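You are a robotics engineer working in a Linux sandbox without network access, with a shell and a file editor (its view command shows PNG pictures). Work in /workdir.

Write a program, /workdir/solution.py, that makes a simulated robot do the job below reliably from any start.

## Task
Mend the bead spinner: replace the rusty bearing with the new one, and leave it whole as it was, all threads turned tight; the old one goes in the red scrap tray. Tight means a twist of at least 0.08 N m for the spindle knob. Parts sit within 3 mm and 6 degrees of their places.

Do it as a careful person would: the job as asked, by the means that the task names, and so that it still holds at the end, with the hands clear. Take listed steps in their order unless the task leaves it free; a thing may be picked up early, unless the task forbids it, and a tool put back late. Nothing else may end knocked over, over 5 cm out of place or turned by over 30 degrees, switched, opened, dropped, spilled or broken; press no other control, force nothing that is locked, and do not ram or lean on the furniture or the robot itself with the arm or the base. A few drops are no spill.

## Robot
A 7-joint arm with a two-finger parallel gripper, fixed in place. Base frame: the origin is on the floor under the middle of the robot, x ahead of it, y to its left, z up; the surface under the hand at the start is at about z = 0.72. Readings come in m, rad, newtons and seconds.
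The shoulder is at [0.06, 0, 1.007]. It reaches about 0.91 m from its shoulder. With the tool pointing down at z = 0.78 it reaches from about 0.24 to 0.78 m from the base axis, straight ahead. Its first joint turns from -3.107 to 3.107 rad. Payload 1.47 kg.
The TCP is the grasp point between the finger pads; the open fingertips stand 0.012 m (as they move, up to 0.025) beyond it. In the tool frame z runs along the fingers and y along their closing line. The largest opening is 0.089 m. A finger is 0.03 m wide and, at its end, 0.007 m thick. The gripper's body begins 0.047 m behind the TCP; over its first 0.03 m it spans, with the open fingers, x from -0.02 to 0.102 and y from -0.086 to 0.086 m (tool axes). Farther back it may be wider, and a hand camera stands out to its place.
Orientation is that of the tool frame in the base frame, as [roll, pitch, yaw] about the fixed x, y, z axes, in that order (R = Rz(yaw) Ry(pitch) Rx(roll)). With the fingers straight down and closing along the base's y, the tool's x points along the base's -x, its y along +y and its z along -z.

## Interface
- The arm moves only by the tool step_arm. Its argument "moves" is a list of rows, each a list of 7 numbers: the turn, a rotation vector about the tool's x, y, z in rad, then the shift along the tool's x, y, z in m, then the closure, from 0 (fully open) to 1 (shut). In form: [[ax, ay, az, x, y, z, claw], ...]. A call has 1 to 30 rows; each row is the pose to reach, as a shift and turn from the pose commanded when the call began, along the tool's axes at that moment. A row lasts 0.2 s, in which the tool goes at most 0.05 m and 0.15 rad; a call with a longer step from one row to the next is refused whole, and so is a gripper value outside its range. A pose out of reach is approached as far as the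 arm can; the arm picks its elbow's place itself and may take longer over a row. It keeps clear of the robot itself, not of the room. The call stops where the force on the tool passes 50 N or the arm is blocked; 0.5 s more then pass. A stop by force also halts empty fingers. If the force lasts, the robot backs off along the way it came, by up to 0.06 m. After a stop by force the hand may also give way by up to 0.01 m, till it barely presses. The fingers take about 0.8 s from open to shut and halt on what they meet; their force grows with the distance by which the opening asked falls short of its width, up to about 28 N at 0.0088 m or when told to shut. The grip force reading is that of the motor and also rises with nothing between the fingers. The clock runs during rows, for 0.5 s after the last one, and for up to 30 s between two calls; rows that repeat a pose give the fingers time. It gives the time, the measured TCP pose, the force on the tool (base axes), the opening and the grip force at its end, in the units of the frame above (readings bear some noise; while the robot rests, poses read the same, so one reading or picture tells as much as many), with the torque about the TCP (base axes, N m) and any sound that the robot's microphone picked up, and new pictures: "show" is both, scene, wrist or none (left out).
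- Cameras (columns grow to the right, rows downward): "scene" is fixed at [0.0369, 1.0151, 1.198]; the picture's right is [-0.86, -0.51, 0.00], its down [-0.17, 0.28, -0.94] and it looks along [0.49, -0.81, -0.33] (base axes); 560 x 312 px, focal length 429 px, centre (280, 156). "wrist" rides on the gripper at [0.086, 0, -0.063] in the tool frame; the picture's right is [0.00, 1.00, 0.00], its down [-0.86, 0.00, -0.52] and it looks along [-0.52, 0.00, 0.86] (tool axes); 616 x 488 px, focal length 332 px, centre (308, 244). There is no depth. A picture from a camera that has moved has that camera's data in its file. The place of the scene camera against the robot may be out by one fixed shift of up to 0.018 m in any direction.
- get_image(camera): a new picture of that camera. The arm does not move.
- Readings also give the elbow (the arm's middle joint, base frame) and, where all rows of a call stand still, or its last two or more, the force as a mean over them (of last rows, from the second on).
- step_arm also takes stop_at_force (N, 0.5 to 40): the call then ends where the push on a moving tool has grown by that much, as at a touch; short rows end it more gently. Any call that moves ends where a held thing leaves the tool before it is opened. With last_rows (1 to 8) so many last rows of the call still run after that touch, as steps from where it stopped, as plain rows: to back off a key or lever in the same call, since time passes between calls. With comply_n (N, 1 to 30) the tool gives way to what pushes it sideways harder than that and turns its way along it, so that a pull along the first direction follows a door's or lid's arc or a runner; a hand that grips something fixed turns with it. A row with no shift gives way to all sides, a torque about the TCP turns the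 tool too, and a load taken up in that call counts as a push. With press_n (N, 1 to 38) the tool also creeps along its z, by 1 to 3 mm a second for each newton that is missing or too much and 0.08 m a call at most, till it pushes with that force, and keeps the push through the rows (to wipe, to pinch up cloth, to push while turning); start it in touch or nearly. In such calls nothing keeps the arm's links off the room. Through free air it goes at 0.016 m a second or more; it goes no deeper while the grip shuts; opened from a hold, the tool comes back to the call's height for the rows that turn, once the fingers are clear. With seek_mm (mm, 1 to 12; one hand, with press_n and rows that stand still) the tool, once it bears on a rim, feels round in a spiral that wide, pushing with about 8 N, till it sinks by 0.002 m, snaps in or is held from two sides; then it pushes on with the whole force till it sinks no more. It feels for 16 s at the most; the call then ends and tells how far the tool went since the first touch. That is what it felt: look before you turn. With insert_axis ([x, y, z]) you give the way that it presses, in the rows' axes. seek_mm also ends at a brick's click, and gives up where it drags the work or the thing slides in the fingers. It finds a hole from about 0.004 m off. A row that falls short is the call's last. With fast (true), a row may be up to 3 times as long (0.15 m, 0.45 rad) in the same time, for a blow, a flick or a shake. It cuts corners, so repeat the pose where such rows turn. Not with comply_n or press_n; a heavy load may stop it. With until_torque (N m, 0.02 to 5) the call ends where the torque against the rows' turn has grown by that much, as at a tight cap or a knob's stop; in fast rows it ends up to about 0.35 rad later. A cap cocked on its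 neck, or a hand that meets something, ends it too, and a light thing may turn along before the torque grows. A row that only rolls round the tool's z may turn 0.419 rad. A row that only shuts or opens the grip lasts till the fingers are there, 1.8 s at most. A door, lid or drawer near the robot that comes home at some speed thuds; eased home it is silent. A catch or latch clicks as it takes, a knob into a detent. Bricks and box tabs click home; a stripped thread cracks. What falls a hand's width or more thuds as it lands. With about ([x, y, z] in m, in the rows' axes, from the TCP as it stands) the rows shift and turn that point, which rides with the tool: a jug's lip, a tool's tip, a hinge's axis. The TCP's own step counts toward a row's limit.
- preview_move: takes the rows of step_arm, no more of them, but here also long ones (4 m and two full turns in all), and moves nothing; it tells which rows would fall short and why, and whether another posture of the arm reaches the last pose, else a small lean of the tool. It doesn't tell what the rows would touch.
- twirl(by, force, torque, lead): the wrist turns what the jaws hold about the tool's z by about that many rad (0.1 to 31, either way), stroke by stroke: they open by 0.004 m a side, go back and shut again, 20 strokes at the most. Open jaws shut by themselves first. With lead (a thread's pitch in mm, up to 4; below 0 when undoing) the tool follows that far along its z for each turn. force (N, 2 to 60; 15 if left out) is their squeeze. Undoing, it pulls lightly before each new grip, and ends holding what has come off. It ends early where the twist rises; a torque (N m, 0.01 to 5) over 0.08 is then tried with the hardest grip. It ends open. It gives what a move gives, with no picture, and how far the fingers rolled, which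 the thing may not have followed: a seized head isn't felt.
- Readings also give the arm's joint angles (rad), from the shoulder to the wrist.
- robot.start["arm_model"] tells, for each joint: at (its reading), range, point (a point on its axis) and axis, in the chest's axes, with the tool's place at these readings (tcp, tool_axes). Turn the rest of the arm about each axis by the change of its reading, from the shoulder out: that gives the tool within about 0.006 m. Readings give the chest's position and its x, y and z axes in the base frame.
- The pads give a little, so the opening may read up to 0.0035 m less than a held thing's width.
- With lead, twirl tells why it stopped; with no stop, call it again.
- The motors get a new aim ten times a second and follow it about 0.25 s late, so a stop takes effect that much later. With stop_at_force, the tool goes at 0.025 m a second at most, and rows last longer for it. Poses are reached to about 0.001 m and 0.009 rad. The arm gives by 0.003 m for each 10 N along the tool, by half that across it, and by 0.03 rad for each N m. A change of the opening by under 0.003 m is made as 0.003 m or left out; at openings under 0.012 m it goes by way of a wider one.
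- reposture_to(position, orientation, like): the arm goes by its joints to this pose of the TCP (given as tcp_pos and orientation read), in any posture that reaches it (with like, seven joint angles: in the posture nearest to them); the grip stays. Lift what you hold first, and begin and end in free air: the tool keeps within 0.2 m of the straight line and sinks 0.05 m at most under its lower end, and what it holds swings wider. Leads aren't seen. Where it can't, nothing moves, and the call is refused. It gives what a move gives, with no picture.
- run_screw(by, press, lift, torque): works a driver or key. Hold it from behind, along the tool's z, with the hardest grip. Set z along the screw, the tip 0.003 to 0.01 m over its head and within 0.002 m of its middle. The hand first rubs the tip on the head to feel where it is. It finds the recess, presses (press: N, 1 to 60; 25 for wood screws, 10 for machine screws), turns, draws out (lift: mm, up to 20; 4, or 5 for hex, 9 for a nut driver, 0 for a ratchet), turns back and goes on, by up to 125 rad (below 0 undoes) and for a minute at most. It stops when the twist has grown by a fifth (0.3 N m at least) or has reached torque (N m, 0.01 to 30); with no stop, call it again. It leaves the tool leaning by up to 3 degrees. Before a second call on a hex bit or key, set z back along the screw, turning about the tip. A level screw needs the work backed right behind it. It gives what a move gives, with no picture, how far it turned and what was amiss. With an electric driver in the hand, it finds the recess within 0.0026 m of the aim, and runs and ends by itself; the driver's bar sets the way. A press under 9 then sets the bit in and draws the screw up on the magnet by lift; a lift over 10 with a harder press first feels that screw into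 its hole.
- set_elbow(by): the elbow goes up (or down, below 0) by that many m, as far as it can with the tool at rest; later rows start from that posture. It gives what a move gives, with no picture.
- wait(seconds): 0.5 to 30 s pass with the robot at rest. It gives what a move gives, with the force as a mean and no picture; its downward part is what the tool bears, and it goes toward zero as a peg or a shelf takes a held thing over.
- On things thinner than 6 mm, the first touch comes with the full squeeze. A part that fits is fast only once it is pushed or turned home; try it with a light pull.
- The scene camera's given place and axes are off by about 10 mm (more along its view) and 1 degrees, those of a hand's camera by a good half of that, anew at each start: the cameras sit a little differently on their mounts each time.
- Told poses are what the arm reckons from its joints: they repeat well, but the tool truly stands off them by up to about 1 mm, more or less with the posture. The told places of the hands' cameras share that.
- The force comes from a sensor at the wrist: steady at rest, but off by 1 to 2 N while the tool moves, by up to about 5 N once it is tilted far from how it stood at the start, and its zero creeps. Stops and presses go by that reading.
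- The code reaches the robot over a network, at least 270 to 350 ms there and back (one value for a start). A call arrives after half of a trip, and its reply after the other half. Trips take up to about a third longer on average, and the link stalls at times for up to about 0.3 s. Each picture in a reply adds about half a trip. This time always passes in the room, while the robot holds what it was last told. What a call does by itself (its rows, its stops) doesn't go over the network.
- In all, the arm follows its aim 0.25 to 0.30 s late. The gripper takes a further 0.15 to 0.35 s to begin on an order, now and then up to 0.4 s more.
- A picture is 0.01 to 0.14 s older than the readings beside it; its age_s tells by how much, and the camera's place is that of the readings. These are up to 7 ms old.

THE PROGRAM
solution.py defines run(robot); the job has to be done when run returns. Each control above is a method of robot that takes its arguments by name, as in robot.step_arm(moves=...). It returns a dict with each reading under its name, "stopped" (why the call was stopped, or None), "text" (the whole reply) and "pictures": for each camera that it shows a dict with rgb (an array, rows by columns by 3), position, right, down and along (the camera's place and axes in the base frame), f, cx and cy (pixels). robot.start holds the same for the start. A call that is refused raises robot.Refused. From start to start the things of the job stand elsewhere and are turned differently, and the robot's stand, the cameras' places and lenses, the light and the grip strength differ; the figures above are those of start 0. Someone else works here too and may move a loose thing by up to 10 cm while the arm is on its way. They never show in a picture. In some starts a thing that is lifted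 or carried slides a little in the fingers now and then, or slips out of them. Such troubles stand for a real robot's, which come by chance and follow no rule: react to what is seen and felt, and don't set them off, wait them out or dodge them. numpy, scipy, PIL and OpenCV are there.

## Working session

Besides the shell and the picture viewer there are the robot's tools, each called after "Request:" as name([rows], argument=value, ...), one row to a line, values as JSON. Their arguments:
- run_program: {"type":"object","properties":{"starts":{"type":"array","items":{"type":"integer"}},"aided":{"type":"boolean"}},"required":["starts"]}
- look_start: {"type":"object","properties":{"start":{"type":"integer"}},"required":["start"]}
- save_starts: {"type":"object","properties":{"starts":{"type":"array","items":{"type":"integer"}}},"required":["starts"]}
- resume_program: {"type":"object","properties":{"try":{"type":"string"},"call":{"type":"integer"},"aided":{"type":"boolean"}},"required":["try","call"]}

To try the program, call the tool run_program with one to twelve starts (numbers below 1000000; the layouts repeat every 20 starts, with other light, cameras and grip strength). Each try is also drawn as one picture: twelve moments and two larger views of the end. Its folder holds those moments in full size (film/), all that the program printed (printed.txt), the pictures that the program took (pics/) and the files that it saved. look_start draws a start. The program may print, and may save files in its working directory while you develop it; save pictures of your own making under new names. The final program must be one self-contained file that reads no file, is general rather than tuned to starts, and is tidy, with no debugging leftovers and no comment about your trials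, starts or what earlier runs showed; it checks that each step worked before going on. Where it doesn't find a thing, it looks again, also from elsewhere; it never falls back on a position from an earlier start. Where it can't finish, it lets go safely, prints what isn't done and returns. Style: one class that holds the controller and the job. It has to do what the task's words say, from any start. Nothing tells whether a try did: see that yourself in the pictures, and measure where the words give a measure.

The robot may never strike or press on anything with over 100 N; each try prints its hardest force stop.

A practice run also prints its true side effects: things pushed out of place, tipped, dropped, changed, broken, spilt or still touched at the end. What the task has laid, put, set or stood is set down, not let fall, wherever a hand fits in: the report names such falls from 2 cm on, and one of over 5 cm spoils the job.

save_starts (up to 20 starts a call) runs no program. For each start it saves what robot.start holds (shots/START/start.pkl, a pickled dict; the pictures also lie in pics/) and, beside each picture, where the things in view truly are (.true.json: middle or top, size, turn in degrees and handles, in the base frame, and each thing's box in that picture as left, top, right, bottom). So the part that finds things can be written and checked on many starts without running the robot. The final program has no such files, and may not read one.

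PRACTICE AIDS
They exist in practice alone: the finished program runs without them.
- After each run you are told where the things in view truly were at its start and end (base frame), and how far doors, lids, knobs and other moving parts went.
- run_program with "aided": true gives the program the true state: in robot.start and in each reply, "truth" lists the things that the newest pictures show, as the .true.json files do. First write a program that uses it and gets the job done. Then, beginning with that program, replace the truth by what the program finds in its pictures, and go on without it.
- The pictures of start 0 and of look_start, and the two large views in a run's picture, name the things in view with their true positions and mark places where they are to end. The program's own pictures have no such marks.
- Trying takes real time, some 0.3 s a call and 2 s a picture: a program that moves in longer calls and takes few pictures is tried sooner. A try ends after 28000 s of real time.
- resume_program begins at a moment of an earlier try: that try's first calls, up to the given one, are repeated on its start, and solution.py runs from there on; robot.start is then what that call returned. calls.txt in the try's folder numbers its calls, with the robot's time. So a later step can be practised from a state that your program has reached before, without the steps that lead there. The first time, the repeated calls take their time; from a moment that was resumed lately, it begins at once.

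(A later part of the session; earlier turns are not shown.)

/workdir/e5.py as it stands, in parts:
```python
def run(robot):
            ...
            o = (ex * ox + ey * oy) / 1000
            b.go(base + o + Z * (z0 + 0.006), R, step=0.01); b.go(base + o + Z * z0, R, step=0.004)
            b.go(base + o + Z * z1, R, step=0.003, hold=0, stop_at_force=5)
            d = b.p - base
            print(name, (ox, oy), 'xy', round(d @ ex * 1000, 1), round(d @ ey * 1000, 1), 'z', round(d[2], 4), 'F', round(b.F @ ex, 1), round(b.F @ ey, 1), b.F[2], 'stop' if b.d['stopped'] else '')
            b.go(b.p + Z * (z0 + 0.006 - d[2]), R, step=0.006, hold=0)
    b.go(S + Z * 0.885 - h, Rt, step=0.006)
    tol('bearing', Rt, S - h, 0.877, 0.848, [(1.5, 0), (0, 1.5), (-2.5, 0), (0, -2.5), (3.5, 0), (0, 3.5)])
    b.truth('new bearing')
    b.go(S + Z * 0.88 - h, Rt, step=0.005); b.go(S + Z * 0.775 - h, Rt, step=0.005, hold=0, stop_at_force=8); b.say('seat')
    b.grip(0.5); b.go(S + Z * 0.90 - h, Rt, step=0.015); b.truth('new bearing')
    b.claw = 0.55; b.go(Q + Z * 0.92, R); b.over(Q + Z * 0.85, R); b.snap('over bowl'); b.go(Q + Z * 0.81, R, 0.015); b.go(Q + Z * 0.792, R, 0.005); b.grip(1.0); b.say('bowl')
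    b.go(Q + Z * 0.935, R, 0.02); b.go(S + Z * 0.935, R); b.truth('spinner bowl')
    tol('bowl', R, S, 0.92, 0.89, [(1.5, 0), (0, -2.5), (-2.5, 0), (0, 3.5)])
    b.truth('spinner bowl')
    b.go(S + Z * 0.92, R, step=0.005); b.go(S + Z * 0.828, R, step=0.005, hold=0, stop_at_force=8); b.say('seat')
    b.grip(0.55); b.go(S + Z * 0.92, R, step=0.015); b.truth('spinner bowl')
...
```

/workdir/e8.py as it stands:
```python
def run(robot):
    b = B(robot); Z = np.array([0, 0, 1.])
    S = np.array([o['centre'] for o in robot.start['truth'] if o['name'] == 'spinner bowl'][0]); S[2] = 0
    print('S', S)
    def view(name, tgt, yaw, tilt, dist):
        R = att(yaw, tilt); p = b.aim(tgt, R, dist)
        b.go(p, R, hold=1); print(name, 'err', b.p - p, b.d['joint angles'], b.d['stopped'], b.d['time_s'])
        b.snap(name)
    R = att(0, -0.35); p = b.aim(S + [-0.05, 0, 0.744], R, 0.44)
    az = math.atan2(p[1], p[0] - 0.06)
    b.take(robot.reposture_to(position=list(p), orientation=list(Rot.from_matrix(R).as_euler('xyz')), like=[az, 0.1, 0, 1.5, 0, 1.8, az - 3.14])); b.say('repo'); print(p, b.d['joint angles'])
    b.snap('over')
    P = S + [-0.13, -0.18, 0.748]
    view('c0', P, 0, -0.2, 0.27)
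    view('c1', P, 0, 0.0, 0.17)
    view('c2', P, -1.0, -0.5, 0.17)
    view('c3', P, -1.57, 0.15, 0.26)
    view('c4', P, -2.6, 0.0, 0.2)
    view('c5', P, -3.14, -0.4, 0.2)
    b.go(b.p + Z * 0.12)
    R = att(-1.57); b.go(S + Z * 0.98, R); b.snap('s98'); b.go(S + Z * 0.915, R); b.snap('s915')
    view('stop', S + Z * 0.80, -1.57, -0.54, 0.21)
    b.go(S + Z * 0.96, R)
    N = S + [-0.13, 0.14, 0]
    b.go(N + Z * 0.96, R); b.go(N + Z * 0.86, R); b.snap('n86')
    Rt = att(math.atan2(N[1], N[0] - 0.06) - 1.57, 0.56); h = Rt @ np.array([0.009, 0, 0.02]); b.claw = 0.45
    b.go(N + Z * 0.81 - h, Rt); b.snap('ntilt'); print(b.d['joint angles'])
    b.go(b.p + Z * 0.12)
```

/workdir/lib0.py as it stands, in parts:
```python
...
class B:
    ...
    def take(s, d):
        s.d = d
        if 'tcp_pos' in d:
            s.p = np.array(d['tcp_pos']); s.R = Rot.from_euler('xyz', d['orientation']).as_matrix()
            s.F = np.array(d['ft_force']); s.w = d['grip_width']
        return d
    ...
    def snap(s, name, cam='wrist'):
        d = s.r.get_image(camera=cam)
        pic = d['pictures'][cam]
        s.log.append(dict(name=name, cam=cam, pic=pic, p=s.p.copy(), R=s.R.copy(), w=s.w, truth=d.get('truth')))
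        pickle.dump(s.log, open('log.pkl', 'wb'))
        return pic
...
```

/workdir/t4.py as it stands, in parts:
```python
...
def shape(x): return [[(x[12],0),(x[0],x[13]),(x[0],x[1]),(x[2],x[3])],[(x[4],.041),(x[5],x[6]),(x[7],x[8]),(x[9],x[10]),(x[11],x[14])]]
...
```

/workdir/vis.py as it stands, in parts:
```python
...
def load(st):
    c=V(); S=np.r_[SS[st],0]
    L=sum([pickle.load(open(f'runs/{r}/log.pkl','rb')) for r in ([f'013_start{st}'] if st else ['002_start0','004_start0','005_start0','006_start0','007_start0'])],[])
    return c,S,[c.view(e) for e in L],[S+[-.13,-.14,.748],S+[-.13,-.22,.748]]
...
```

View /workdir/v/a.png

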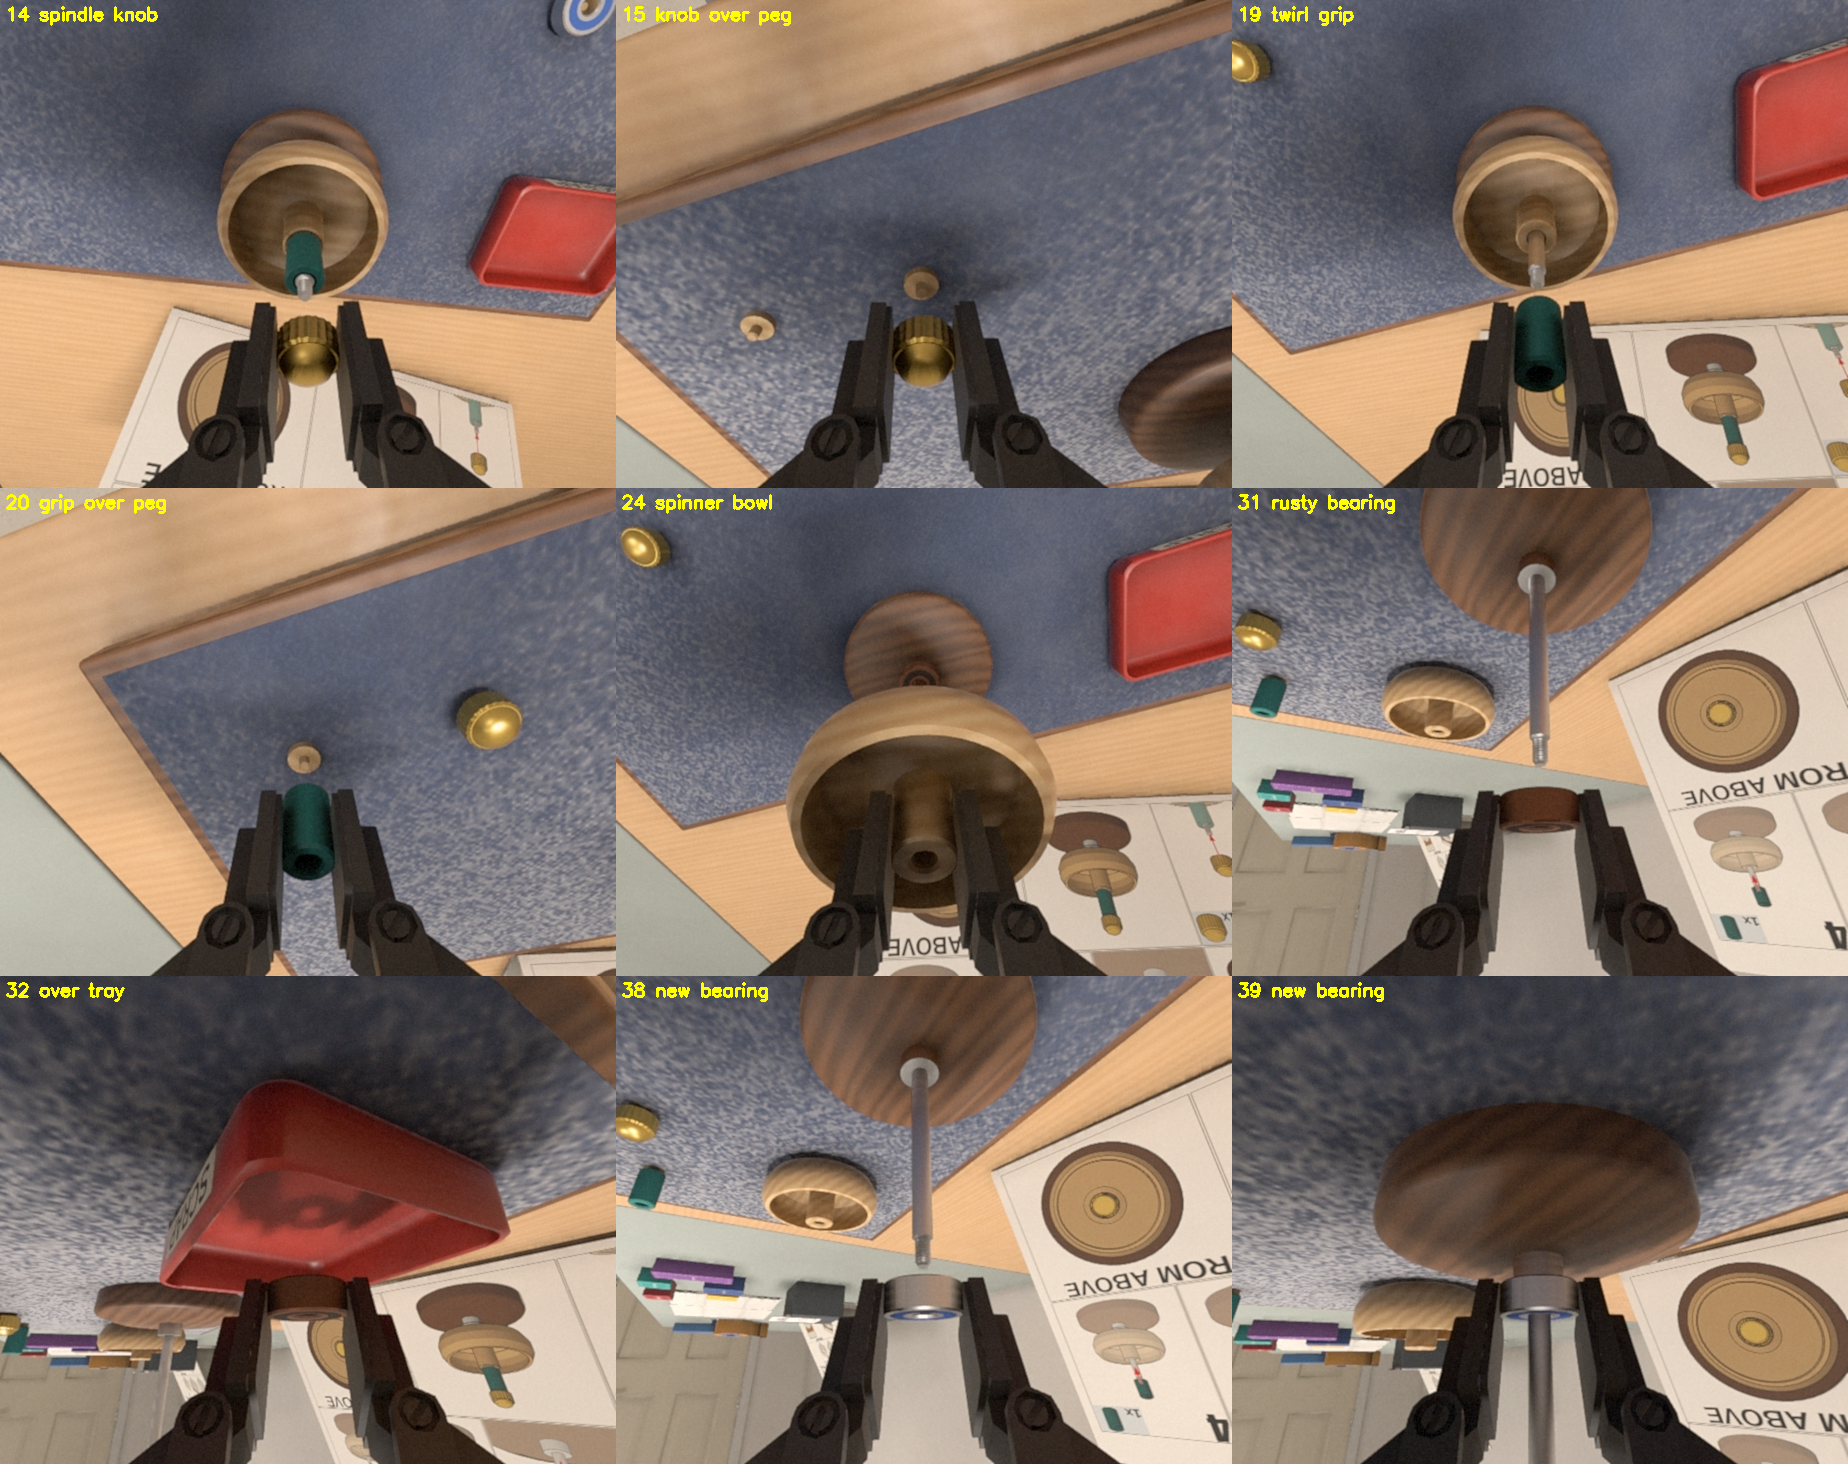

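```bash
cd /workdir && cat > main.py <<'E'
"""Mend the bead spinner: strip the spindle, swap the bearing, build it up again.

Every part is a solid of revolution and is located by fitting its outline to
colour edges in the hand camera, whose mount is calibrated on the board's pegs.
A part's place is the middle of its underside. Units are m, rad and N.
"""
import math
from types import SimpleNamespace as Record

import cv2
import numpy as np
from scipy.ndimage import gaussian_filter1d, map_coordinates
from scipy.optimize import least_squares
from scipy.spatial.transform import Rotation

UP = np.array([0.0, 0.0, 1.0])
SHOULDER = np.array([0.06, 0.0, 1.007])
TABLE = 0.72
OPENING = 0.0889
FINGERTIP = 0.025          # beyond the TCP, with the jaws nearly shut
WORK_YAW = -math.pi / 2    # the camera then looks along the board
LEAN = 0.56                # lets the spindle pass the palm while a bearing is held

BOARD_HEIGHT = 0.024
PEG_HEIGHT = 0.004
SPINDLE_HEIGHT = 0.124
THREAD_LENGTH = 0.006
THREAD_PITCH = 0.001
TIGHT = 0.08

# outline: (radius, height) pairs; colour: the map in which the outline stands out;
# width: where the jaws take it; seat: its height on the spindle;
# hang: its underside from the TCP (towards the camera, down); lean: the hand's lean.
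THINGS = {
    "peg": Record(outline=[(0.0078, 0.0)], colour="bright", radius=0.008, height=0.006),
    "foot": Record(outline=[(0.0551, 0.0), (0.0559, 0.007), (0.0559, 0.014), (0.0547, 0.0152)],
                   colour="warm", radius=0.056, height=0.016),
    "tray": Record(radius=0.065, height=0.024),
    "knob": Record(outline=[(0.011, 0.0), (0.011, 0.012), (0.0075, 0.015), (0.003, 0.017)],
                   colour="warm", radius=0.011, height=0.017,
                   width=0.022, seat=0.114, hang=(0.0, 0.0265), lean=0.0),
    "sleeve": Record(outline=[(0.008, 0.0), (0.009, 0.001), (0.009, 0.029), (0.008, 0.03)],
                     colour="green", radius=0.009, height=0.03,
                     width=0.018, seat=0.083, hang=(0.0, 0.035), lean=0.0),
    "bowl": Record(outline=[(0.025, 0.0), (0.0406, 0.003), (0.0468, 0.012), (0.0485, 0.024),
                            (0.0451, 0.031)],
                   colour="warm", radius=0.0485, height=0.042,
                   width=0.022, seat=0.041, hang=(0.0, 0.048), lean=0.0),
    "old bearing": Record(outline=[(0.014, 0.0), (0.014, 0.011)],
                          colour="warm", radius=0.014, height=0.011,
                          width=0.028, seat=0.03, hang=(-0.003, 0.0277), lean=LEAN),
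    "new bearing": Record(outline=[(0.0112, 0.011)],
                          colour="blue", radius=0.014, height=0.011,
                          width=0.028, seat=0.03, hang=(-0.003, 0.0277), lean=LEAN),
}


class SpinnerJob:
    """The arm's controller, the camera's geometry and the job itself."""

    def __init__(self, robot):
        self.robot = robot
        self.claw = 0.0
        self.eye = np.array([0.086, 0.0, -0.063])
        self.gaze = Rotation.from_euler("xyz", [-0.544, 0.0, math.pi / 2]).as_matrix()
        self.level = TABLE + BOARD_HEIGHT
        self.mat = None
        self.pegs = []
        self.places = {}
        self.stack = ["old bearing", "bowl", "sleeve", "knob"]
        self.held = None
        self.hold = np.zeros(3)
        self.note(robot.start)

    # ------------------------------------------------------------------ arm

    def note(self, reply):
        self.reply = reply
        self.pos = np.array(reply["tcp_pos"])
        self.rot = Rotation.from_euler("xyz", reply["orientation"]).as_matrix()
        self.width = reply["grip_width"]
        self.stopped = reply.get("stopped")

    @staticmethod
    def attitude(yaw, lean=0.0):
        """Fingers down, leaning so that the camera's side is the low one."""
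        return Rotation.from_euler("yz", [-lean, yaw]).as_matrix() @ np.diag([-1.0, 1.0, -1.0])

    @staticmethod
    def bearing_of(point):
        return math.atan2(point[1] - SHOULDER[1], point[0] - SHOULDER[0])

    def send(self, rows, **guards):
        moves = [[float(v) for v in (*row, self.claw)] for row in rows]
        self.note(self.robot.step_arm(moves=moves, **guards))

    def move(self, pos, rot=None, step=0.04, rest=1, **guards):
        """Go straight to a pose; False if the arm was stopped on the way."""
        rot = self.rot if rot is None else rot
        for _ in range(8):
            shift = self.rot.T @ (pos - self.pos)
            turn = Rotation.from_matrix(self.rot.T @ rot).as_rotvec()
            count = math.ceil(max(np.linalg.norm(shift) / step, np.linalg.norm(turn) / 0.13, 1))
            rows = [np.r_[turn, shift] * k / count for k in range(1, min(count, 30 - rest) + 1)]
            self.send(rows + rows[-1:] * rest, **guards)
            if self.stopped or len(rows) == count:
                break
        return not self.stopped

    def feel(self, pos, rot=None, force=5.0):
        """Creep to a pose; True if something was touched on the way."""
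        return not self.move(pos, rot, step=0.005, rest=0, stop_at_force=force)

    def roll(self, angle, step=0.35, **guards):
        count = max(1, math.ceil(abs(angle) / step))
        self.send([[0, 0, angle * k / count, 0, 0, 0] for k in range(1, count + 1)], **guards)

    def unwind(self):
        """Roll the wrist back to where it has the working yaw."""
        self.roll(self.bearing_of(self.pos) - math.pi - WORK_YAW - self.reply["joint angles"][6])

    def jaws(self, width):
        self.claw = 1.0 - width / OPENING
        self.send([np.zeros(6)])

    def holding(self, name):
        return self.claw == 1.0 and abs(self.width - THINGS[name].width) < 0.003

    def travel(self, pos, rot):
        """Go to a pose by way of a height at which hand and load clear the spinner."""
        if np.linalg.norm((pos - self.pos)[:2]) > 0.008 or np.trace(self.rot.T @ rot) < 2.99:
            hang = max(0.03, -(self.rot @ self.hold)[2] if self.held else 0.0)
            safe = self.level + SPINDLE_HEIGHT + 0.018 + hang
            if self.pos[2] < safe - 0.004:
                self.move(np.r_[self.pos[:2], safe], step=0.02, rest=0)
            self.move(np.r_[pos[:2], max(pos[2], safe)], rot, step=0.03)
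        if np.linalg.norm(pos - self.pos) > 0.0005:
            self.move(pos, rot, step=0.02)
        if np.linalg.norm(pos - self.pos) > 0.01:
            raise RuntimeError("the arm could not get to %s" % pos.round(3))

    def vantage(self, target, rot, distance):
        """Where the TCP is when the camera looks at the target from that far."""
        return target - rot @ (self.eye + self.gaze[:, 2] * distance)

    def clearance(self, pos, rot, ignore):
        """Least gap between the hand at this pose and the other things on the board."""
        body = [(x, y, -0.047) for x in np.linspace(-0.02, 0.11, 7) for y in np.linspace(-0.08, 0.08, 9)]
        fingers = [(x, y * side, z) for x in (-0.015, 0.015) for side in (-1, 1)
                   for y, z in ((0.0, 0.025), (0.035, 0.025), (0.045, -0.01))]
        points = pos + np.array(body + fingers) @ rot.T
        solids = [(place, THINGS[name].radius, THINGS[name].height)
                  for name, place in self.places.items() if name != ignore]
        solids += [(peg, THINGS["peg"].radius, THINGS["peg"].height) for peg in self.pegs]
        if ignore not in self.stack:
            solids.append((self.places["foot"], 0.011, SPINDLE_HEIGHT + 0.007))
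            if "bowl" in self.stack:
                solids.append((self.seat("bowl"), THINGS["bowl"].radius, THINGS["bowl"].height))
        return min(np.maximum(np.linalg.norm((points - place)[:, :2], axis=1) - radius,
                              points[:, 2] - place[2] - height).min()
                   for place, radius, height in solids)

    def grasp(self, name, place, rot):
        """Where the TCP is when it takes a part at that place."""
        ahead, down = THINGS[name].hang
        camera_side = np.cross(rot[:, 1], -UP)
        return place - ahead * camera_side + down * UP

    def best_attitude(self, name, place, ignore=None):
        """The hand's attitude for a part at that place: within reach and clear of the rest."""
        lean = THINGS[name].lean
        usual = self.bearing_of(place) - math.pi / 2 if lean else WORK_YAW

        def merit(yaw):
            rot = self.attitude(yaw, lean)
            pos = self.grasp(name, place, rot)
            stretch = np.linalg.norm(pos - 0.247 * rot[:, 2] - SHOULDER)
            return (min(self.clearance(pos, rot, ignore or name), 0.012) - 0.002 * abs(yaw - usual)
                    - max(0.0, stretch - 0.67) - max(0.0, 0.3 - stretch))

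        return self.attitude(max(usual + 0.2 * np.arange(-12, 8), key=merit), lean)

    # --------------------------------------------------------------- camera

    def look(self):
        return self.develop(self.robot.get_image(camera="wrist")["pictures"]["wrist"])

    def develop(self, picture):
        red, green, blue = np.moveaxis(picture["rgb"].astype(np.float32), 2, 0)
        maps = {"bright": red / 200,
                "warm": (red - blue) / (red + blue + 20),
                "blue": (blue - red) / 200,
                "green": (2 * green - red - blue) / (red + green + blue + 20),
                "red": (red - green) / (red + green + 20),
                "mat": (blue - green) / (blue + green + 20)}
        return Record(pos=self.pos, rot=self.rot, width=self.width, maps=maps, f=picture["f"],
                      middle=np.array([picture["cx"], picture["cy"]]) - 0.5,
                      size=np.array(red.shape[::-1]), held=self.held, hold=self.hold)

    def project(self, view, points):
        local = ((points - view.pos) @ view.rot - self.eye) @ self.gaze
        return local[..., :2] / np.maximum(local[..., 2:], 1e-3) * view.f + view.middle

    def on_plane(self, view, pixels, height):
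        flat = (pixels - view.middle) / view.f
        rays = np.c_[flat, np.ones(len(flat))] @ (view.rot @ self.gaze).T
        origin = view.pos + view.rot @ self.eye
        return origin + rays * (height - origin[2]) / np.minimum(rays[:, 2:], -0.05)

    @staticmethod
    def sample(image, pixels):
        return map_coordinates(image, [pixels[..., 1], pixels[..., 0]], order=1, mode="nearest")

    @staticmethod
    def revolve(outline):
        angles = np.linspace(0, 2 * math.pi, 72, endpoint=False)
        return np.concatenate([np.c_[r * np.cos(angles), r * np.sin(angles), np.full(72, z)]
                               for r, z in outline])

    def contour(self, view, points, origin, axes, count=None):
        """Evenly spaced points, in the solid's own frame, on its silhouette in the view."""
        pixels = self.project(view, origin + points @ axes.T)
        ring = cv2.convexHull(pixels.astype(np.float32), returnPoints=False)[:, 0]
        ring = np.r_[ring, ring[0]]
        along = np.r_[0, np.cumsum(np.linalg.norm(np.diff(pixels[ring], axis=0), axis=1))]
        stops = np.linspace(0, along[-1], count or int(np.clip(along[-1] / 3, 32, 150)), endpoint=False)
        return np.stack([np.interp(stops, along, column) for column in points[ring].T], axis=1)

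    def hand_covers(self, view):
        """Silhouettes of the fingers and of what they hold."""
        gap = view.width / 2
        finger = np.array([(x, y, z) for x in (-0.016, 0.016) for y, z in
                           ((gap, FINGERTIP), (gap + 0.011, FINGERTIP), (gap, -0.04), (gap + 0.03, -0.04))])
        solids = [view.pos + (finger * [1, side, 1]) @ view.rot.T for side in (-1, 1)]
        if view.held:
            part = THINGS[view.held]
            solids.append(view.pos + view.rot @ view.hold + self.revolve(
                [(part.radius + 0.002, z) for z in (0.0, part.height)]))
        return [cv2.convexHull(self.project(view, solid).astype(np.float32)) for solid in solids]

    def edges(self, view, solids, colour, pose, reach):
        """The strongest colour edge within reach of each visible point of the silhouette."""
        origin, axes = pose
        rims = [self.contour(view, solid, origin, axes) for solid in solids]
        drawn = [self.project(view, origin + rim @ axes.T) for rim in rims]
        hand = self.hand_covers(view)
        kept = []
        for rim, pixels in zip(rims, drawn):
            covers = hand + [other.astype(np.float32) for other in drawn if other is not pixels]
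            along = np.roll(pixels, -1, axis=0) - np.roll(pixels, 1, axis=0)
            along /= np.linalg.norm(along, axis=1, keepdims=True) + 1e-9
            free = np.array([all(cv2.pointPolygonTest(c, (float(x), float(y)), True) < -3 for c in covers)
                             for x, y in pixels])
            free &= (pixels > 4).all(axis=1) & (pixels < view.size - 5).all(axis=1)
            kept.append((rim[free], pixels[free], along[free]))
        points, pixels, along = map(np.concatenate, zip(*kept))
        outward = along[:, ::-1] * [1, -1]
        offsets = np.arange(-reach - 3, reach + 3.01, 0.5)
        lines = pixels[:, None] + outward[:, None] * offsets[:, None]
        profile = sum(self.sample(view.maps[colour], lines + k * along[:, None]) for k in (-1, 0, 1)) / 3
        fall = -2 * gaussian_filter1d(profile, 2, axis=1, order=1)
        peak = fall[:, 6:-6].argmax(axis=1) + 6
        before, top, after = (fall[np.arange(len(peak)), peak + k] for k in (-1, 0, 1))
        nudge = np.clip(0.5 * (before - after) / np.minimum(before - 2 * top + after, -1e-9), -1, 1)
        return Record(points=points, outward=outward, weight=np.clip(top / 0.04, 0, 1),
                      pixels=pixels + outward * (offsets[peak] + nudge / 2)[:, None],
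                      share=len(points) / sum(map(len, rims)))

    def fit(self, views, solids, colour, pose_of, guess, reach):
        """Refine pose parameters until the silhouette lies on the edges in all the views.

        The score is the share of the visible silhouette that has an edge under it."""
        values = np.r_[guess, 0.0]
        for window in (reach, max(reach / 2, 3), 2.5):
            found = [self.edges(view, solids, colour, pose_of(values[:-1]), window) for view in views]
            if min(edge.share for edge in found) < 0.25:
                return Record(values=values[:-1], score=0.0, swell=0.0)
            weight = np.concatenate([edge.weight for edge in found])

            def misfit(trial):
                origin, axes = pose_of(trial[:-1])
                return 1000 * trial[-1] + np.concatenate([
                    ((self.project(view, origin + edge.points @ axes.T) - edge.pixels) * edge.outward).sum(1)
                    for view, edge in zip(views, found)])

            values = least_squares(lambda trial: np.r_[misfit(trial) * weight, 1000 * trial[-1]], values,
                                   loss="cauchy", f_scale=window / 4, x_scale=0.001, max_nfev=20).x
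        score = np.mean((np.abs(misfit(values)) < 1.2) & (weight > 0.4))
        return Record(values=values[:-1], score=score, swell=1000 * values[-1])

    def solids_of(self, name):
        solids = [self.revolve(THINGS[name].outline)]
        if name == "foot" and "bowl" in self.stack:
            solids.append(self.revolve(THINGS["bowl"].outline) + THINGS["bowl"].seat * UP)
        return solids

    def spot(self, view, name, centre, span):
        """Places within span of the centre where that thing is seen, the best first."""
        thing, solids = THINGS[name], self.solids_of(name)
        cell = thing.radius / 8
        ticks = np.arange(-span, span + cell, cell)
        grid = centre + np.stack([*np.meshgrid(ticks, ticks), np.zeros((len(ticks),) * 2)], -1).reshape(-1, 3)
        pixels = self.project(view, grid)
        grid = grid[(pixels > 0).all(axis=1) & (pixels < view.size).all(axis=1)]
        rim = self.contour(view, np.concatenate(solids), centre, np.eye(3), 16)
        pixels = self.project(view, grid[:, None] + rim)
        middle = pixels.mean(axis=1, keepdims=True)
        image = cv2.GaussianBlur(view.maps[thing.colour], (0, 0), 1.0)
        inner, outer = (self.sample(image, middle + k * (pixels - middle)) for k in (0.82, 1.14))
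        votes = np.tanh((inner - outer) / 0.2).mean(axis=1)
        finds = []
        while len(votes) and votes.max() > 0.15 and len(finds) < 4:
            best = votes.argmax()
            size = np.linalg.norm(pixels[best] - middle[best], axis=1).mean()
            find = self.fit([view], solids, thing.colour, lambda xy: (np.r_[xy, centre[2]], np.eye(3)),
                            grid[best, :2], max(3.0, 0.15 * size))
            find.place = np.r_[find.values, centre[2]]
            find.good = find.score > 0.6 and abs(find.swell) < 0.7 + 0.05 * size
            finds.append(find)
            votes[np.linalg.norm(grid - grid[best], axis=1) < 1.5 * thing.radius] = 0.0
        return [find.place for find in sorted(finds, key=lambda find: -find.score) if find.good]

    def patch(self, view, colour, threshold, height):
        """The rectangle round the largest area of a colour, on the plane at that height."""
        mask = (cv2.GaussianBlur(view.maps[colour], (0, 0), 2) > threshold).astype(np.uint8)
        outlines = cv2.findContours(mask, cv2.RETR_EXTERNAL, cv2.CHAIN_APPROX_SIMPLE)[0]
        if not outlines:
            return None
        corners = self.on_plane(view, max(outlines, key=cv2.contourArea)[:, 0].astype(float), height)
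        box = cv2.minAreaRect(corners[:, :2].astype(np.float32))
        return Record(middle=np.r_[box[0], self.level], corners=cv2.boxPoints(box), sides=sorted(box[1]))

    # -------------------------------------------------------------- finding

    def overview(self, centre):
        """A picture of the whole board, from a posture with the elbow up."""
        rot = self.attitude(0.0, -0.35)
        pos = self.vantage(centre, rot, 0.44)
        if self.pos[2] < pos[2] - 0.08:
            self.move(np.r_[self.pos[:2], pos[2] - 0.03], step=0.03)
        heading = self.bearing_of(pos)
        self.note(self.robot.reposture_to(
            position=pos.tolist(), orientation=Rotation.from_matrix(rot).as_euler("xyz").tolist(),
            like=[heading, 0.1, 0.0, 1.5, 0.0, 1.8, heading - math.pi]))
        self.jaws(OPENING)
        return self.look()

    def mat_in(self, view):
        bluest = np.percentile(cv2.GaussianBlur(view.maps["mat"], (0, 0), 2), 96)
        mat = self.patch(view, "mat", bluest - 0.09, self.level)
        return mat if mat and 0.08 < mat.sides[0] and mat.sides[1] < 0.8 else None

    def find_board(self):
        """Look round until the mat lies in the middle of an overview that shows its pegs."""
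        mat = self.mat_in(self.develop(self.robot.start["pictures"]["wrist"]))
        sweep = [np.array([0.48 * math.cos(a), 0.48 * math.sin(a), self.level]) for a in (0.0, 0.7, -0.7)]
        for centre in ([mat.middle] if mat else []) + sweep:
            for _ in range(3):
                if not 0.3 < np.linalg.norm(centre[:2]) < 0.75:
                    break
                view = self.overview(centre)
                self.mat = self.mat_in(view)
                if not self.mat:
                    break
                if np.linalg.norm(self.mat.middle - centre) < 0.05:
                    self.pegs = [peg for peg in self.spot(view, "peg", centre + PEG_HEIGHT * UP, 0.33)
                                 if self.inside_mat(peg) > 0.015][:2]
                    if len(self.pegs) == 2:
                        return view
                centre = self.mat.middle
        raise RuntimeError("the board with its pegs was not found")

    def inside_mat(self, point):
        return cv2.pointPolygonTest(self.mat.corners, (float(point[0]), float(point[1])), True)

    def calibrate(self, view):
        """Solve the camera's mount and the pegs' places from views all round the pegs."""
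        eye, gaze = self.eye, self.gaze
        sightings = [(view, k, self.project(view, peg)) for k, peg in enumerate(self.pegs)]
        start = np.r_[np.zeros(6), np.ravel(self.pegs)]

        def misfit(values):
            self.eye = eye + values[:3]
            self.gaze = gaze @ Rotation.from_rotvec(values[3:6]).as_matrix()
            self.pegs = list(values[6:].reshape(-1, 3))
            return np.concatenate([self.project(seen, self.pegs[k]) - pixel for seen, k, pixel in sightings]
                                  + [values[:3] / 0.015, values[3:6] / 0.025, (values - start)[6:] / 0.1])

        for yaw, lean, distance in ((-0.3, -0.2, 0.3), (-1.57, -0.45, 0.19), (-1.57, 0.0, 0.22),
                                    (-2.9, 0.0, 0.23), (-2.2, 0.15, 0.32), (-1.57, 0.3, 0.26)):
            rot = self.attitude(yaw, lean)
            self.move(self.vantage(np.mean(self.pegs, axis=0), rot, distance), rot, rest=2)
            view = self.look()
            for k, peg in enumerate(self.pegs):
                sightings += [(view, k, self.project(view, place))
                              for place in self.spot(view, "peg", peg, 0.025)[:1]]
            error = misfit(least_squares(misfit, start, x_scale=0.01, loss="soft_l1").x)
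        self.level = np.mean(self.pegs, axis=0)[2] - PEG_HEIGHT
        return len(sightings) >= 11 and np.sqrt(np.mean(error ** 2)) < 1.2

    def survey(self):
        for _ in range(3):
            if self.calibrate(self.find_board()):
                break
        else:
            raise RuntimeError("the camera could not be calibrated")
        self.mat = self.mat_in(self.overview(self.mat.middle)) or self.mat
        self.search("foot", "tray", "new bearing")

    def detect(self, view, name, centre, span):
        """Where the view shows that thing within span of the centre, or None."""
        if name == "tray":
            tray = self.patch(view, "red", 0.33, self.level + THINGS["tray"].height)
            whole = tray and abs(tray.sides[0] - 0.085) < 0.015 and abs(tray.sides[1] - 0.11) < 0.015
            return tray.middle if whole else None
        for place in self.spot(view, name, centre, span):
            if name == "new bearing" or all(np.linalg.norm((place - peg)[:2]) > 0.008 for peg in self.pegs):
                if self.inside_mat(place) > -0.01:
                    return place
        return None

    def search(self, *names):
        """Look for things over the whole board, from several sides if need be."""
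        missing = list(names)
        middle = np.r_[self.mat.middle[:2], self.level]
        for shift in ((0.0, 0.0), (0.0, 0.15), (0.0, -0.15), (0.1, 0.0)):
            view = self.overview(middle + np.r_[shift, 0.0])
            for name in list(missing):
                place = self.detect(view, name, middle, 0.33)
                if place is not None:
                    self.places[name] = place
                    missing.remove(name)
            if not missing:
                return
        raise RuntimeError("could not find the " + " or the ".join(missing))

    def close_in(self, name, pose_for):
        """Go to pose_for(its place) and look, until the thing is where it was expected."""
        for _ in range(6):
            expected = self.places[name]
            self.travel(*pose_for(expected))
            view = self.look()
            place = self.detect(view, name, expected, 0.01)
            if place is None:
                place = self.detect(view, name, expected, 0.12)
            if place is None:
                self.search(name)
                continue
            self.places[name] = place
            if np.linalg.norm(place - expected) < 0.006:
                return view
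        raise RuntimeError("could not get a steady sight of the " + name)

    def seat(self, name):
        return self.places["foot"] + THINGS[name].seat * UP

    def rest_height(self, name, views):
        """Settle from two views whether a part stands on the mat or on a peg."""
        find = self.fit(views, self.solids_of(name), THINGS[name].colour,
                        lambda place: (place, np.eye(3)), self.places[name], 8)
        raised = find.values[2] - self.level > PEG_HEIGHT / 2
        return find.score > 0.5, self.level + PEG_HEIGHT * raised

    # ------------------------------------------------------------- handling

    def clamp(self, name, place, rot):
        """Come down round a part with open jaws and shut them; True if it is held."""
        pos = self.grasp(name, place, rot)
        pos[2] = max(pos[2], self.level + 0.001 + (FINGERTIP * -rot[2, 2] + 0.015 * abs(rot[2, 0])))
        self.move(np.r_[pos[:2], self.pos[2]], rot)
        touched = self.feel(pos + 0.008 * UP, rot) or self.feel(pos, rot)
        if not touched or self.pos[2] < pos[2] + 0.003:
            self.jaws(0.0)
            if self.holding(name):
                self.held = name
                self.hold = self.rot.T @ (place - self.pos) * [1, 0, 1]
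                return True
        self.release(name)
        return False

    def release(self, name, rise=0.04):
        self.jaws(THINGS[name].width + 0.018)
        self.held = None
        self.move(self.pos + rise * UP, step=0.015)

    def over_spindle(self, name):
        """Bring the open hand over the spindle and locate it from there."""
        self.claw = 1.0 - (THINGS[name].width + 0.018) / OPENING

        def pose_for(foot):
            rot = self.best_attitude(name, foot + THINGS[name].seat * UP, ignore="foot" * 0 + name)
            return self.grasp(name, foot + (SPINDLE_HEIGHT + 0.02) * UP, rot), rot

        self.close_in("foot", pose_for)
        return pose_for(self.places["foot"])[1]

    def unscrew(self):
        """Turn the knob until it is off its thread; True if it is then in the hand."""
        turned = 0.0
        for _ in range(8):
            rot = self.over_spindle("knob")
            risen = min(turned / (2 * math.pi) * THREAD_PITCH, THREAD_LENGTH)
            if not self.clamp("knob", self.seat("knob") + risen * UP, rot):
                return False
            self.note(self.robot.twirl(by=-31, force=20, lead=-1000 * THREAD_PITCH))
            turned += abs(self.reply["fingers rolled"])
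            if self.holding("knob"):
                self.hold = np.array([0.0, 0.0, THINGS["knob"].hang[1]])
                return True
            self.release("knob", 0.03)
            self.unwind()
        raise RuntimeError("the knob does not come off")

    def draw_off(self, name):
        """Take the top part off the spindle; True if it is then in the hand."""
        if name == "knob":
            if not self.unscrew():
                return False
        else:
            rot = self.over_spindle(name)
            if not self.clamp(name, self.seat(name), rot):
                return False
        rise = self.level + SPINDLE_HEIGHT + 0.018 - (self.pos + self.rot @ self.hold)[2]
        if self.feel(self.pos + rise * UP, force=10.0):
            raise RuntimeError("the %s sticks on the spindle" % name)
        if name == "knob":
            self.unwind()
        if not self.holding(name):
            self.release(name)
            return False
        self.stack.remove(name)
        self.places[name] = self.places["foot"]
        return True

    def pick_up(self, name):
        """Take a part from the board; True if it is then in the hand."""
        self.claw = 1.0 - (THINGS[name].width + 0.018) / OPENING

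        def pose_for(place):
            rot = self.best_attitude(name, place)
            return self.grasp(name, place, rot) + 0.055 * UP, rot

        views = []
        if THINGS[name].lean:
            steep = self.attitude(WORK_YAW, -0.4)
            views.append(self.close_in(name, lambda place: (self.vantage(place, steep, 0.22), steep)))
        views.append(self.close_in(name, pose_for))
        if THINGS[name].lean:
            agree, height = self.rest_height(name, views)
            place = self.detect(views[-1], name, np.r_[self.places[name][:2], height], 0.012)
            if not agree or place is None:
                return False
            self.places[name] = place
        if not self.clamp(name, self.places[name], pose_for(self.places[name])[1]):
            return False
        self.move(self.pos + 0.012 * UP, step=0.003)
        return self.holding(name)

    def lower(self, name, place, rot):
        """Stand the held part at a place and let go; True if it was still in the hand."""
        pos = place - rot @ self.hold
        self.travel(pos + 0.03 * UP, rot)
        if not self.holding(name):
            self.release(name)
            return False
        self.feel(pos - 0.006 * UP, rot, force=4.0)
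        self.places[name] = np.r_[(self.pos + self.rot @ self.hold)[:2], place[2]]
        self.release(name)
        return True

    def park(self, name):
        """Stand the held part on a free spot of the mat, on the side away from the tray."""
        foot, radius = self.places["foot"], THINGS[name].radius
        away = (foot - self.places["tray"]) / np.linalg.norm(foot - self.places["tray"])
        rot = self.attitude(WORK_YAW, THINGS[name].lean)
        others = [(place, THINGS[other].radius + 0.02) for other, place in self.places.items() if other != name]
        others += [(peg, THINGS["peg"].radius) for peg in self.pegs]

        def merit(spot):
            room = min(np.linalg.norm((spot - place)[:2]) - size for place, size in others)
            room = min(room, self.inside_mat(spot)) - radius
            gap = self.clearance(self.grasp(name, spot, rot), rot, name)
            aim = foot + 0.19 * away + ([0.02, 0, 0] if name == "bowl" else [-0.07, 0, 0])
            return (min(room, 0.025) + min(gap, 0.012) - 0.1 * np.linalg.norm(spot - aim)
                    - max(0.0, 0.36 - np.linalg.norm(spot[:2])))

        ticks = np.arange(-0.3, 0.31, 0.015)
        spots = [foot + [x, y, 0.0] for x in ticks for y in ticks]
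        return self.lower(name, max((spot for spot in spots if self.inside_mat(spot) > radius), key=merit), rot)

    def discard(self, name):
        """Stand the held part in the middle of the tray."""
        def pose_for(tray):
            rot = self.best_attitude(name, tray + 0.004 * UP, ignore="tray")
            return tray + 0.2 * UP - rot @ self.hold - 0.06 * np.cross(rot[:, 1], -UP), rot

        self.close_in("tray", pose_for)
        return self.lower(name, self.places["tray"] + 0.004 * UP, pose_for(self.places["tray"])[1])

    def thread_on(self, name):
        """Slide the held part down the spindle; True once it bears on its seat."""
        rest = THINGS[name].seat + (THREAD_LENGTH if name == "knob" else 0.0)

        def pose_for(foot):
            rot = self.best_attitude(name, foot + rest * UP)
            return foot + (SPINDLE_HEIGHT + 0.018) * UP - rot @ self.hold, rot

        self.places.pop(name)
        self.stack.append(name)
        for offset in [0j] + [r * 1j ** k for r in (0.0015, 0.003) for k in (1, 3, 0, 2)]:
            self.close_in("foot", pose_for)
            if not self.holding(name):
                break
            hover, rot = pose_for(self.places["foot"] + [offset.real, offset.imag, 0.0])
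            end = hover - (SPINDLE_HEIGHT + 0.018 - rest) * UP
            self.move(hover - 0.004 * UP, rot)
            self.move(hover - 0.012 * UP, rot, step=0.004)
            self.feel(end - 0.004 * UP, rot, force=6.0)
            if self.pos[2] < end[2] + 0.002:
                return True
            self.move(np.r_[self.pos[:2], hover[2]], step=0.006)
        self.stack.remove(name)
        self.places[name] = self.places["foot"]
        if self.holding(name):
            self.park(name)
        return False

    def fit_part(self, name):
        if not self.thread_on(name):
            return False
        self.release(name, self.level + SPINDLE_HEIGHT + 0.045 - self.pos[2])
        return True

    def screw_on(self, name):
        """Set the knob on its thread and turn it home; True once it is tight."""
        if not self.thread_on(name):
            return False
        turned = 0.0
        for _ in range(6):
            self.note(self.robot.twirl(by=31, force=15, torque=1.5 * TIGHT, lead=1000 * THREAD_PITCH))
            turned += abs(self.reply["fingers rolled"])
            home = bool(self.stopped)
            self.release(name, 0.03)
            self.unwind()
            rot = self.over_spindle(name)
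            left = max(THREAD_LENGTH - turned / (2 * math.pi) * THREAD_PITCH, 0.0)
            if not self.clamp(name, self.seat(name) + left * UP, rot):
                return False
            if home and self.tighten():
                self.release(name)
                return True
        raise RuntimeError("the knob does not turn tight")

    def tighten(self):
        """Turn the held knob in small steps; True once its twist is well over the measure."""
        slack = self.reply["torque"][2]
        for _ in range(20):
            self.roll(0.04)
            if self.reply["torque"][2] - slack > 2 * TIGHT:
                return True
        return self.reply["torque"][2] - slack > 1.4 * TIGHT

    # ------------------------------------------------------------------ job

    def transfer(self, name, put):
        """Take a part from wherever it is and put it; begin again after any mishap."""
        for _ in range(6):
            if (self.draw_off(name) if name in self.stack else self.pick_up(name)) and put(name):
                return
        raise RuntimeError("the %s could not be handled" % name)

    def withdraw(self):
        """Set down whatever is in the hand and lift the hand clear."""
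        if self.held:
            if self.held not in self.stack:
                self.feel(np.r_[self.pos[:2], self.level], force=4.0)
            self.release(self.held)
        self.move(np.r_[self.pos[:2], max(self.pos[2], self.level + 0.26)], step=0.02)

    def run(self):
        steps = [("find the spinner, the tray and the new bearing", self.survey, ()),
                 ("take the knob off", self.transfer, ("knob", self.park)),
                 ("take the sleeve off", self.transfer, ("sleeve", self.park)),
                 ("take the bowl off", self.transfer, ("bowl", self.park)),
                 ("put the rusty bearing in the tray", self.transfer, ("old bearing", self.discard)),
                 ("fit the new bearing", self.transfer, ("new bearing", self.fit_part)),
                 ("put the bowl back", self.transfer, ("bowl", self.fit_part)),
                 ("put the sleeve back", self.transfer, ("sleeve", self.fit_part)),
                 ("screw the knob tight", self.transfer, ("knob", self.screw_on))]
        for done, (_, step, arguments) in enumerate(steps):
            try:
                step(*arguments)
            except (RuntimeError, self.robot.Refused) as trouble:
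                print("Stopped: %s. Not done: %s." % (trouble, "; ".join(s[0] for s in steps[done:])))
                break
        else:
            print("The spinner is mended.")
        self.withdraw()


def run(robot):
    SpinnerJob(robot).run()
E
sed -i 's/ignore="foot" \* 0 + name)/ignore=name)/' main.py
cat > dbg.py <<'E'


# ---------------------------------------------------------------- practice logging
import pickle, time, traceback
np.set_printoptions(precision=4, suppress=True, linewidth=200)
TRUE = {'knob': 'spindle knob', 'sleeve': 'twirl grip', 'bowl': 'spinner bowl', 'old bearing': 'rusty bearing',
        'new bearing': 'new bearing', 'foot': 'spinner foot', 'tray': 'red scrap tray'}
HALF = {'knob': .0085, 'sleeve': .015, 'bowl': .021, 'old bearing': .0055, 'new bearing': .0055, 'foot': .062, 'tray': .012}
class Dbg(SpinnerJob):
    def __init__(s, robot):
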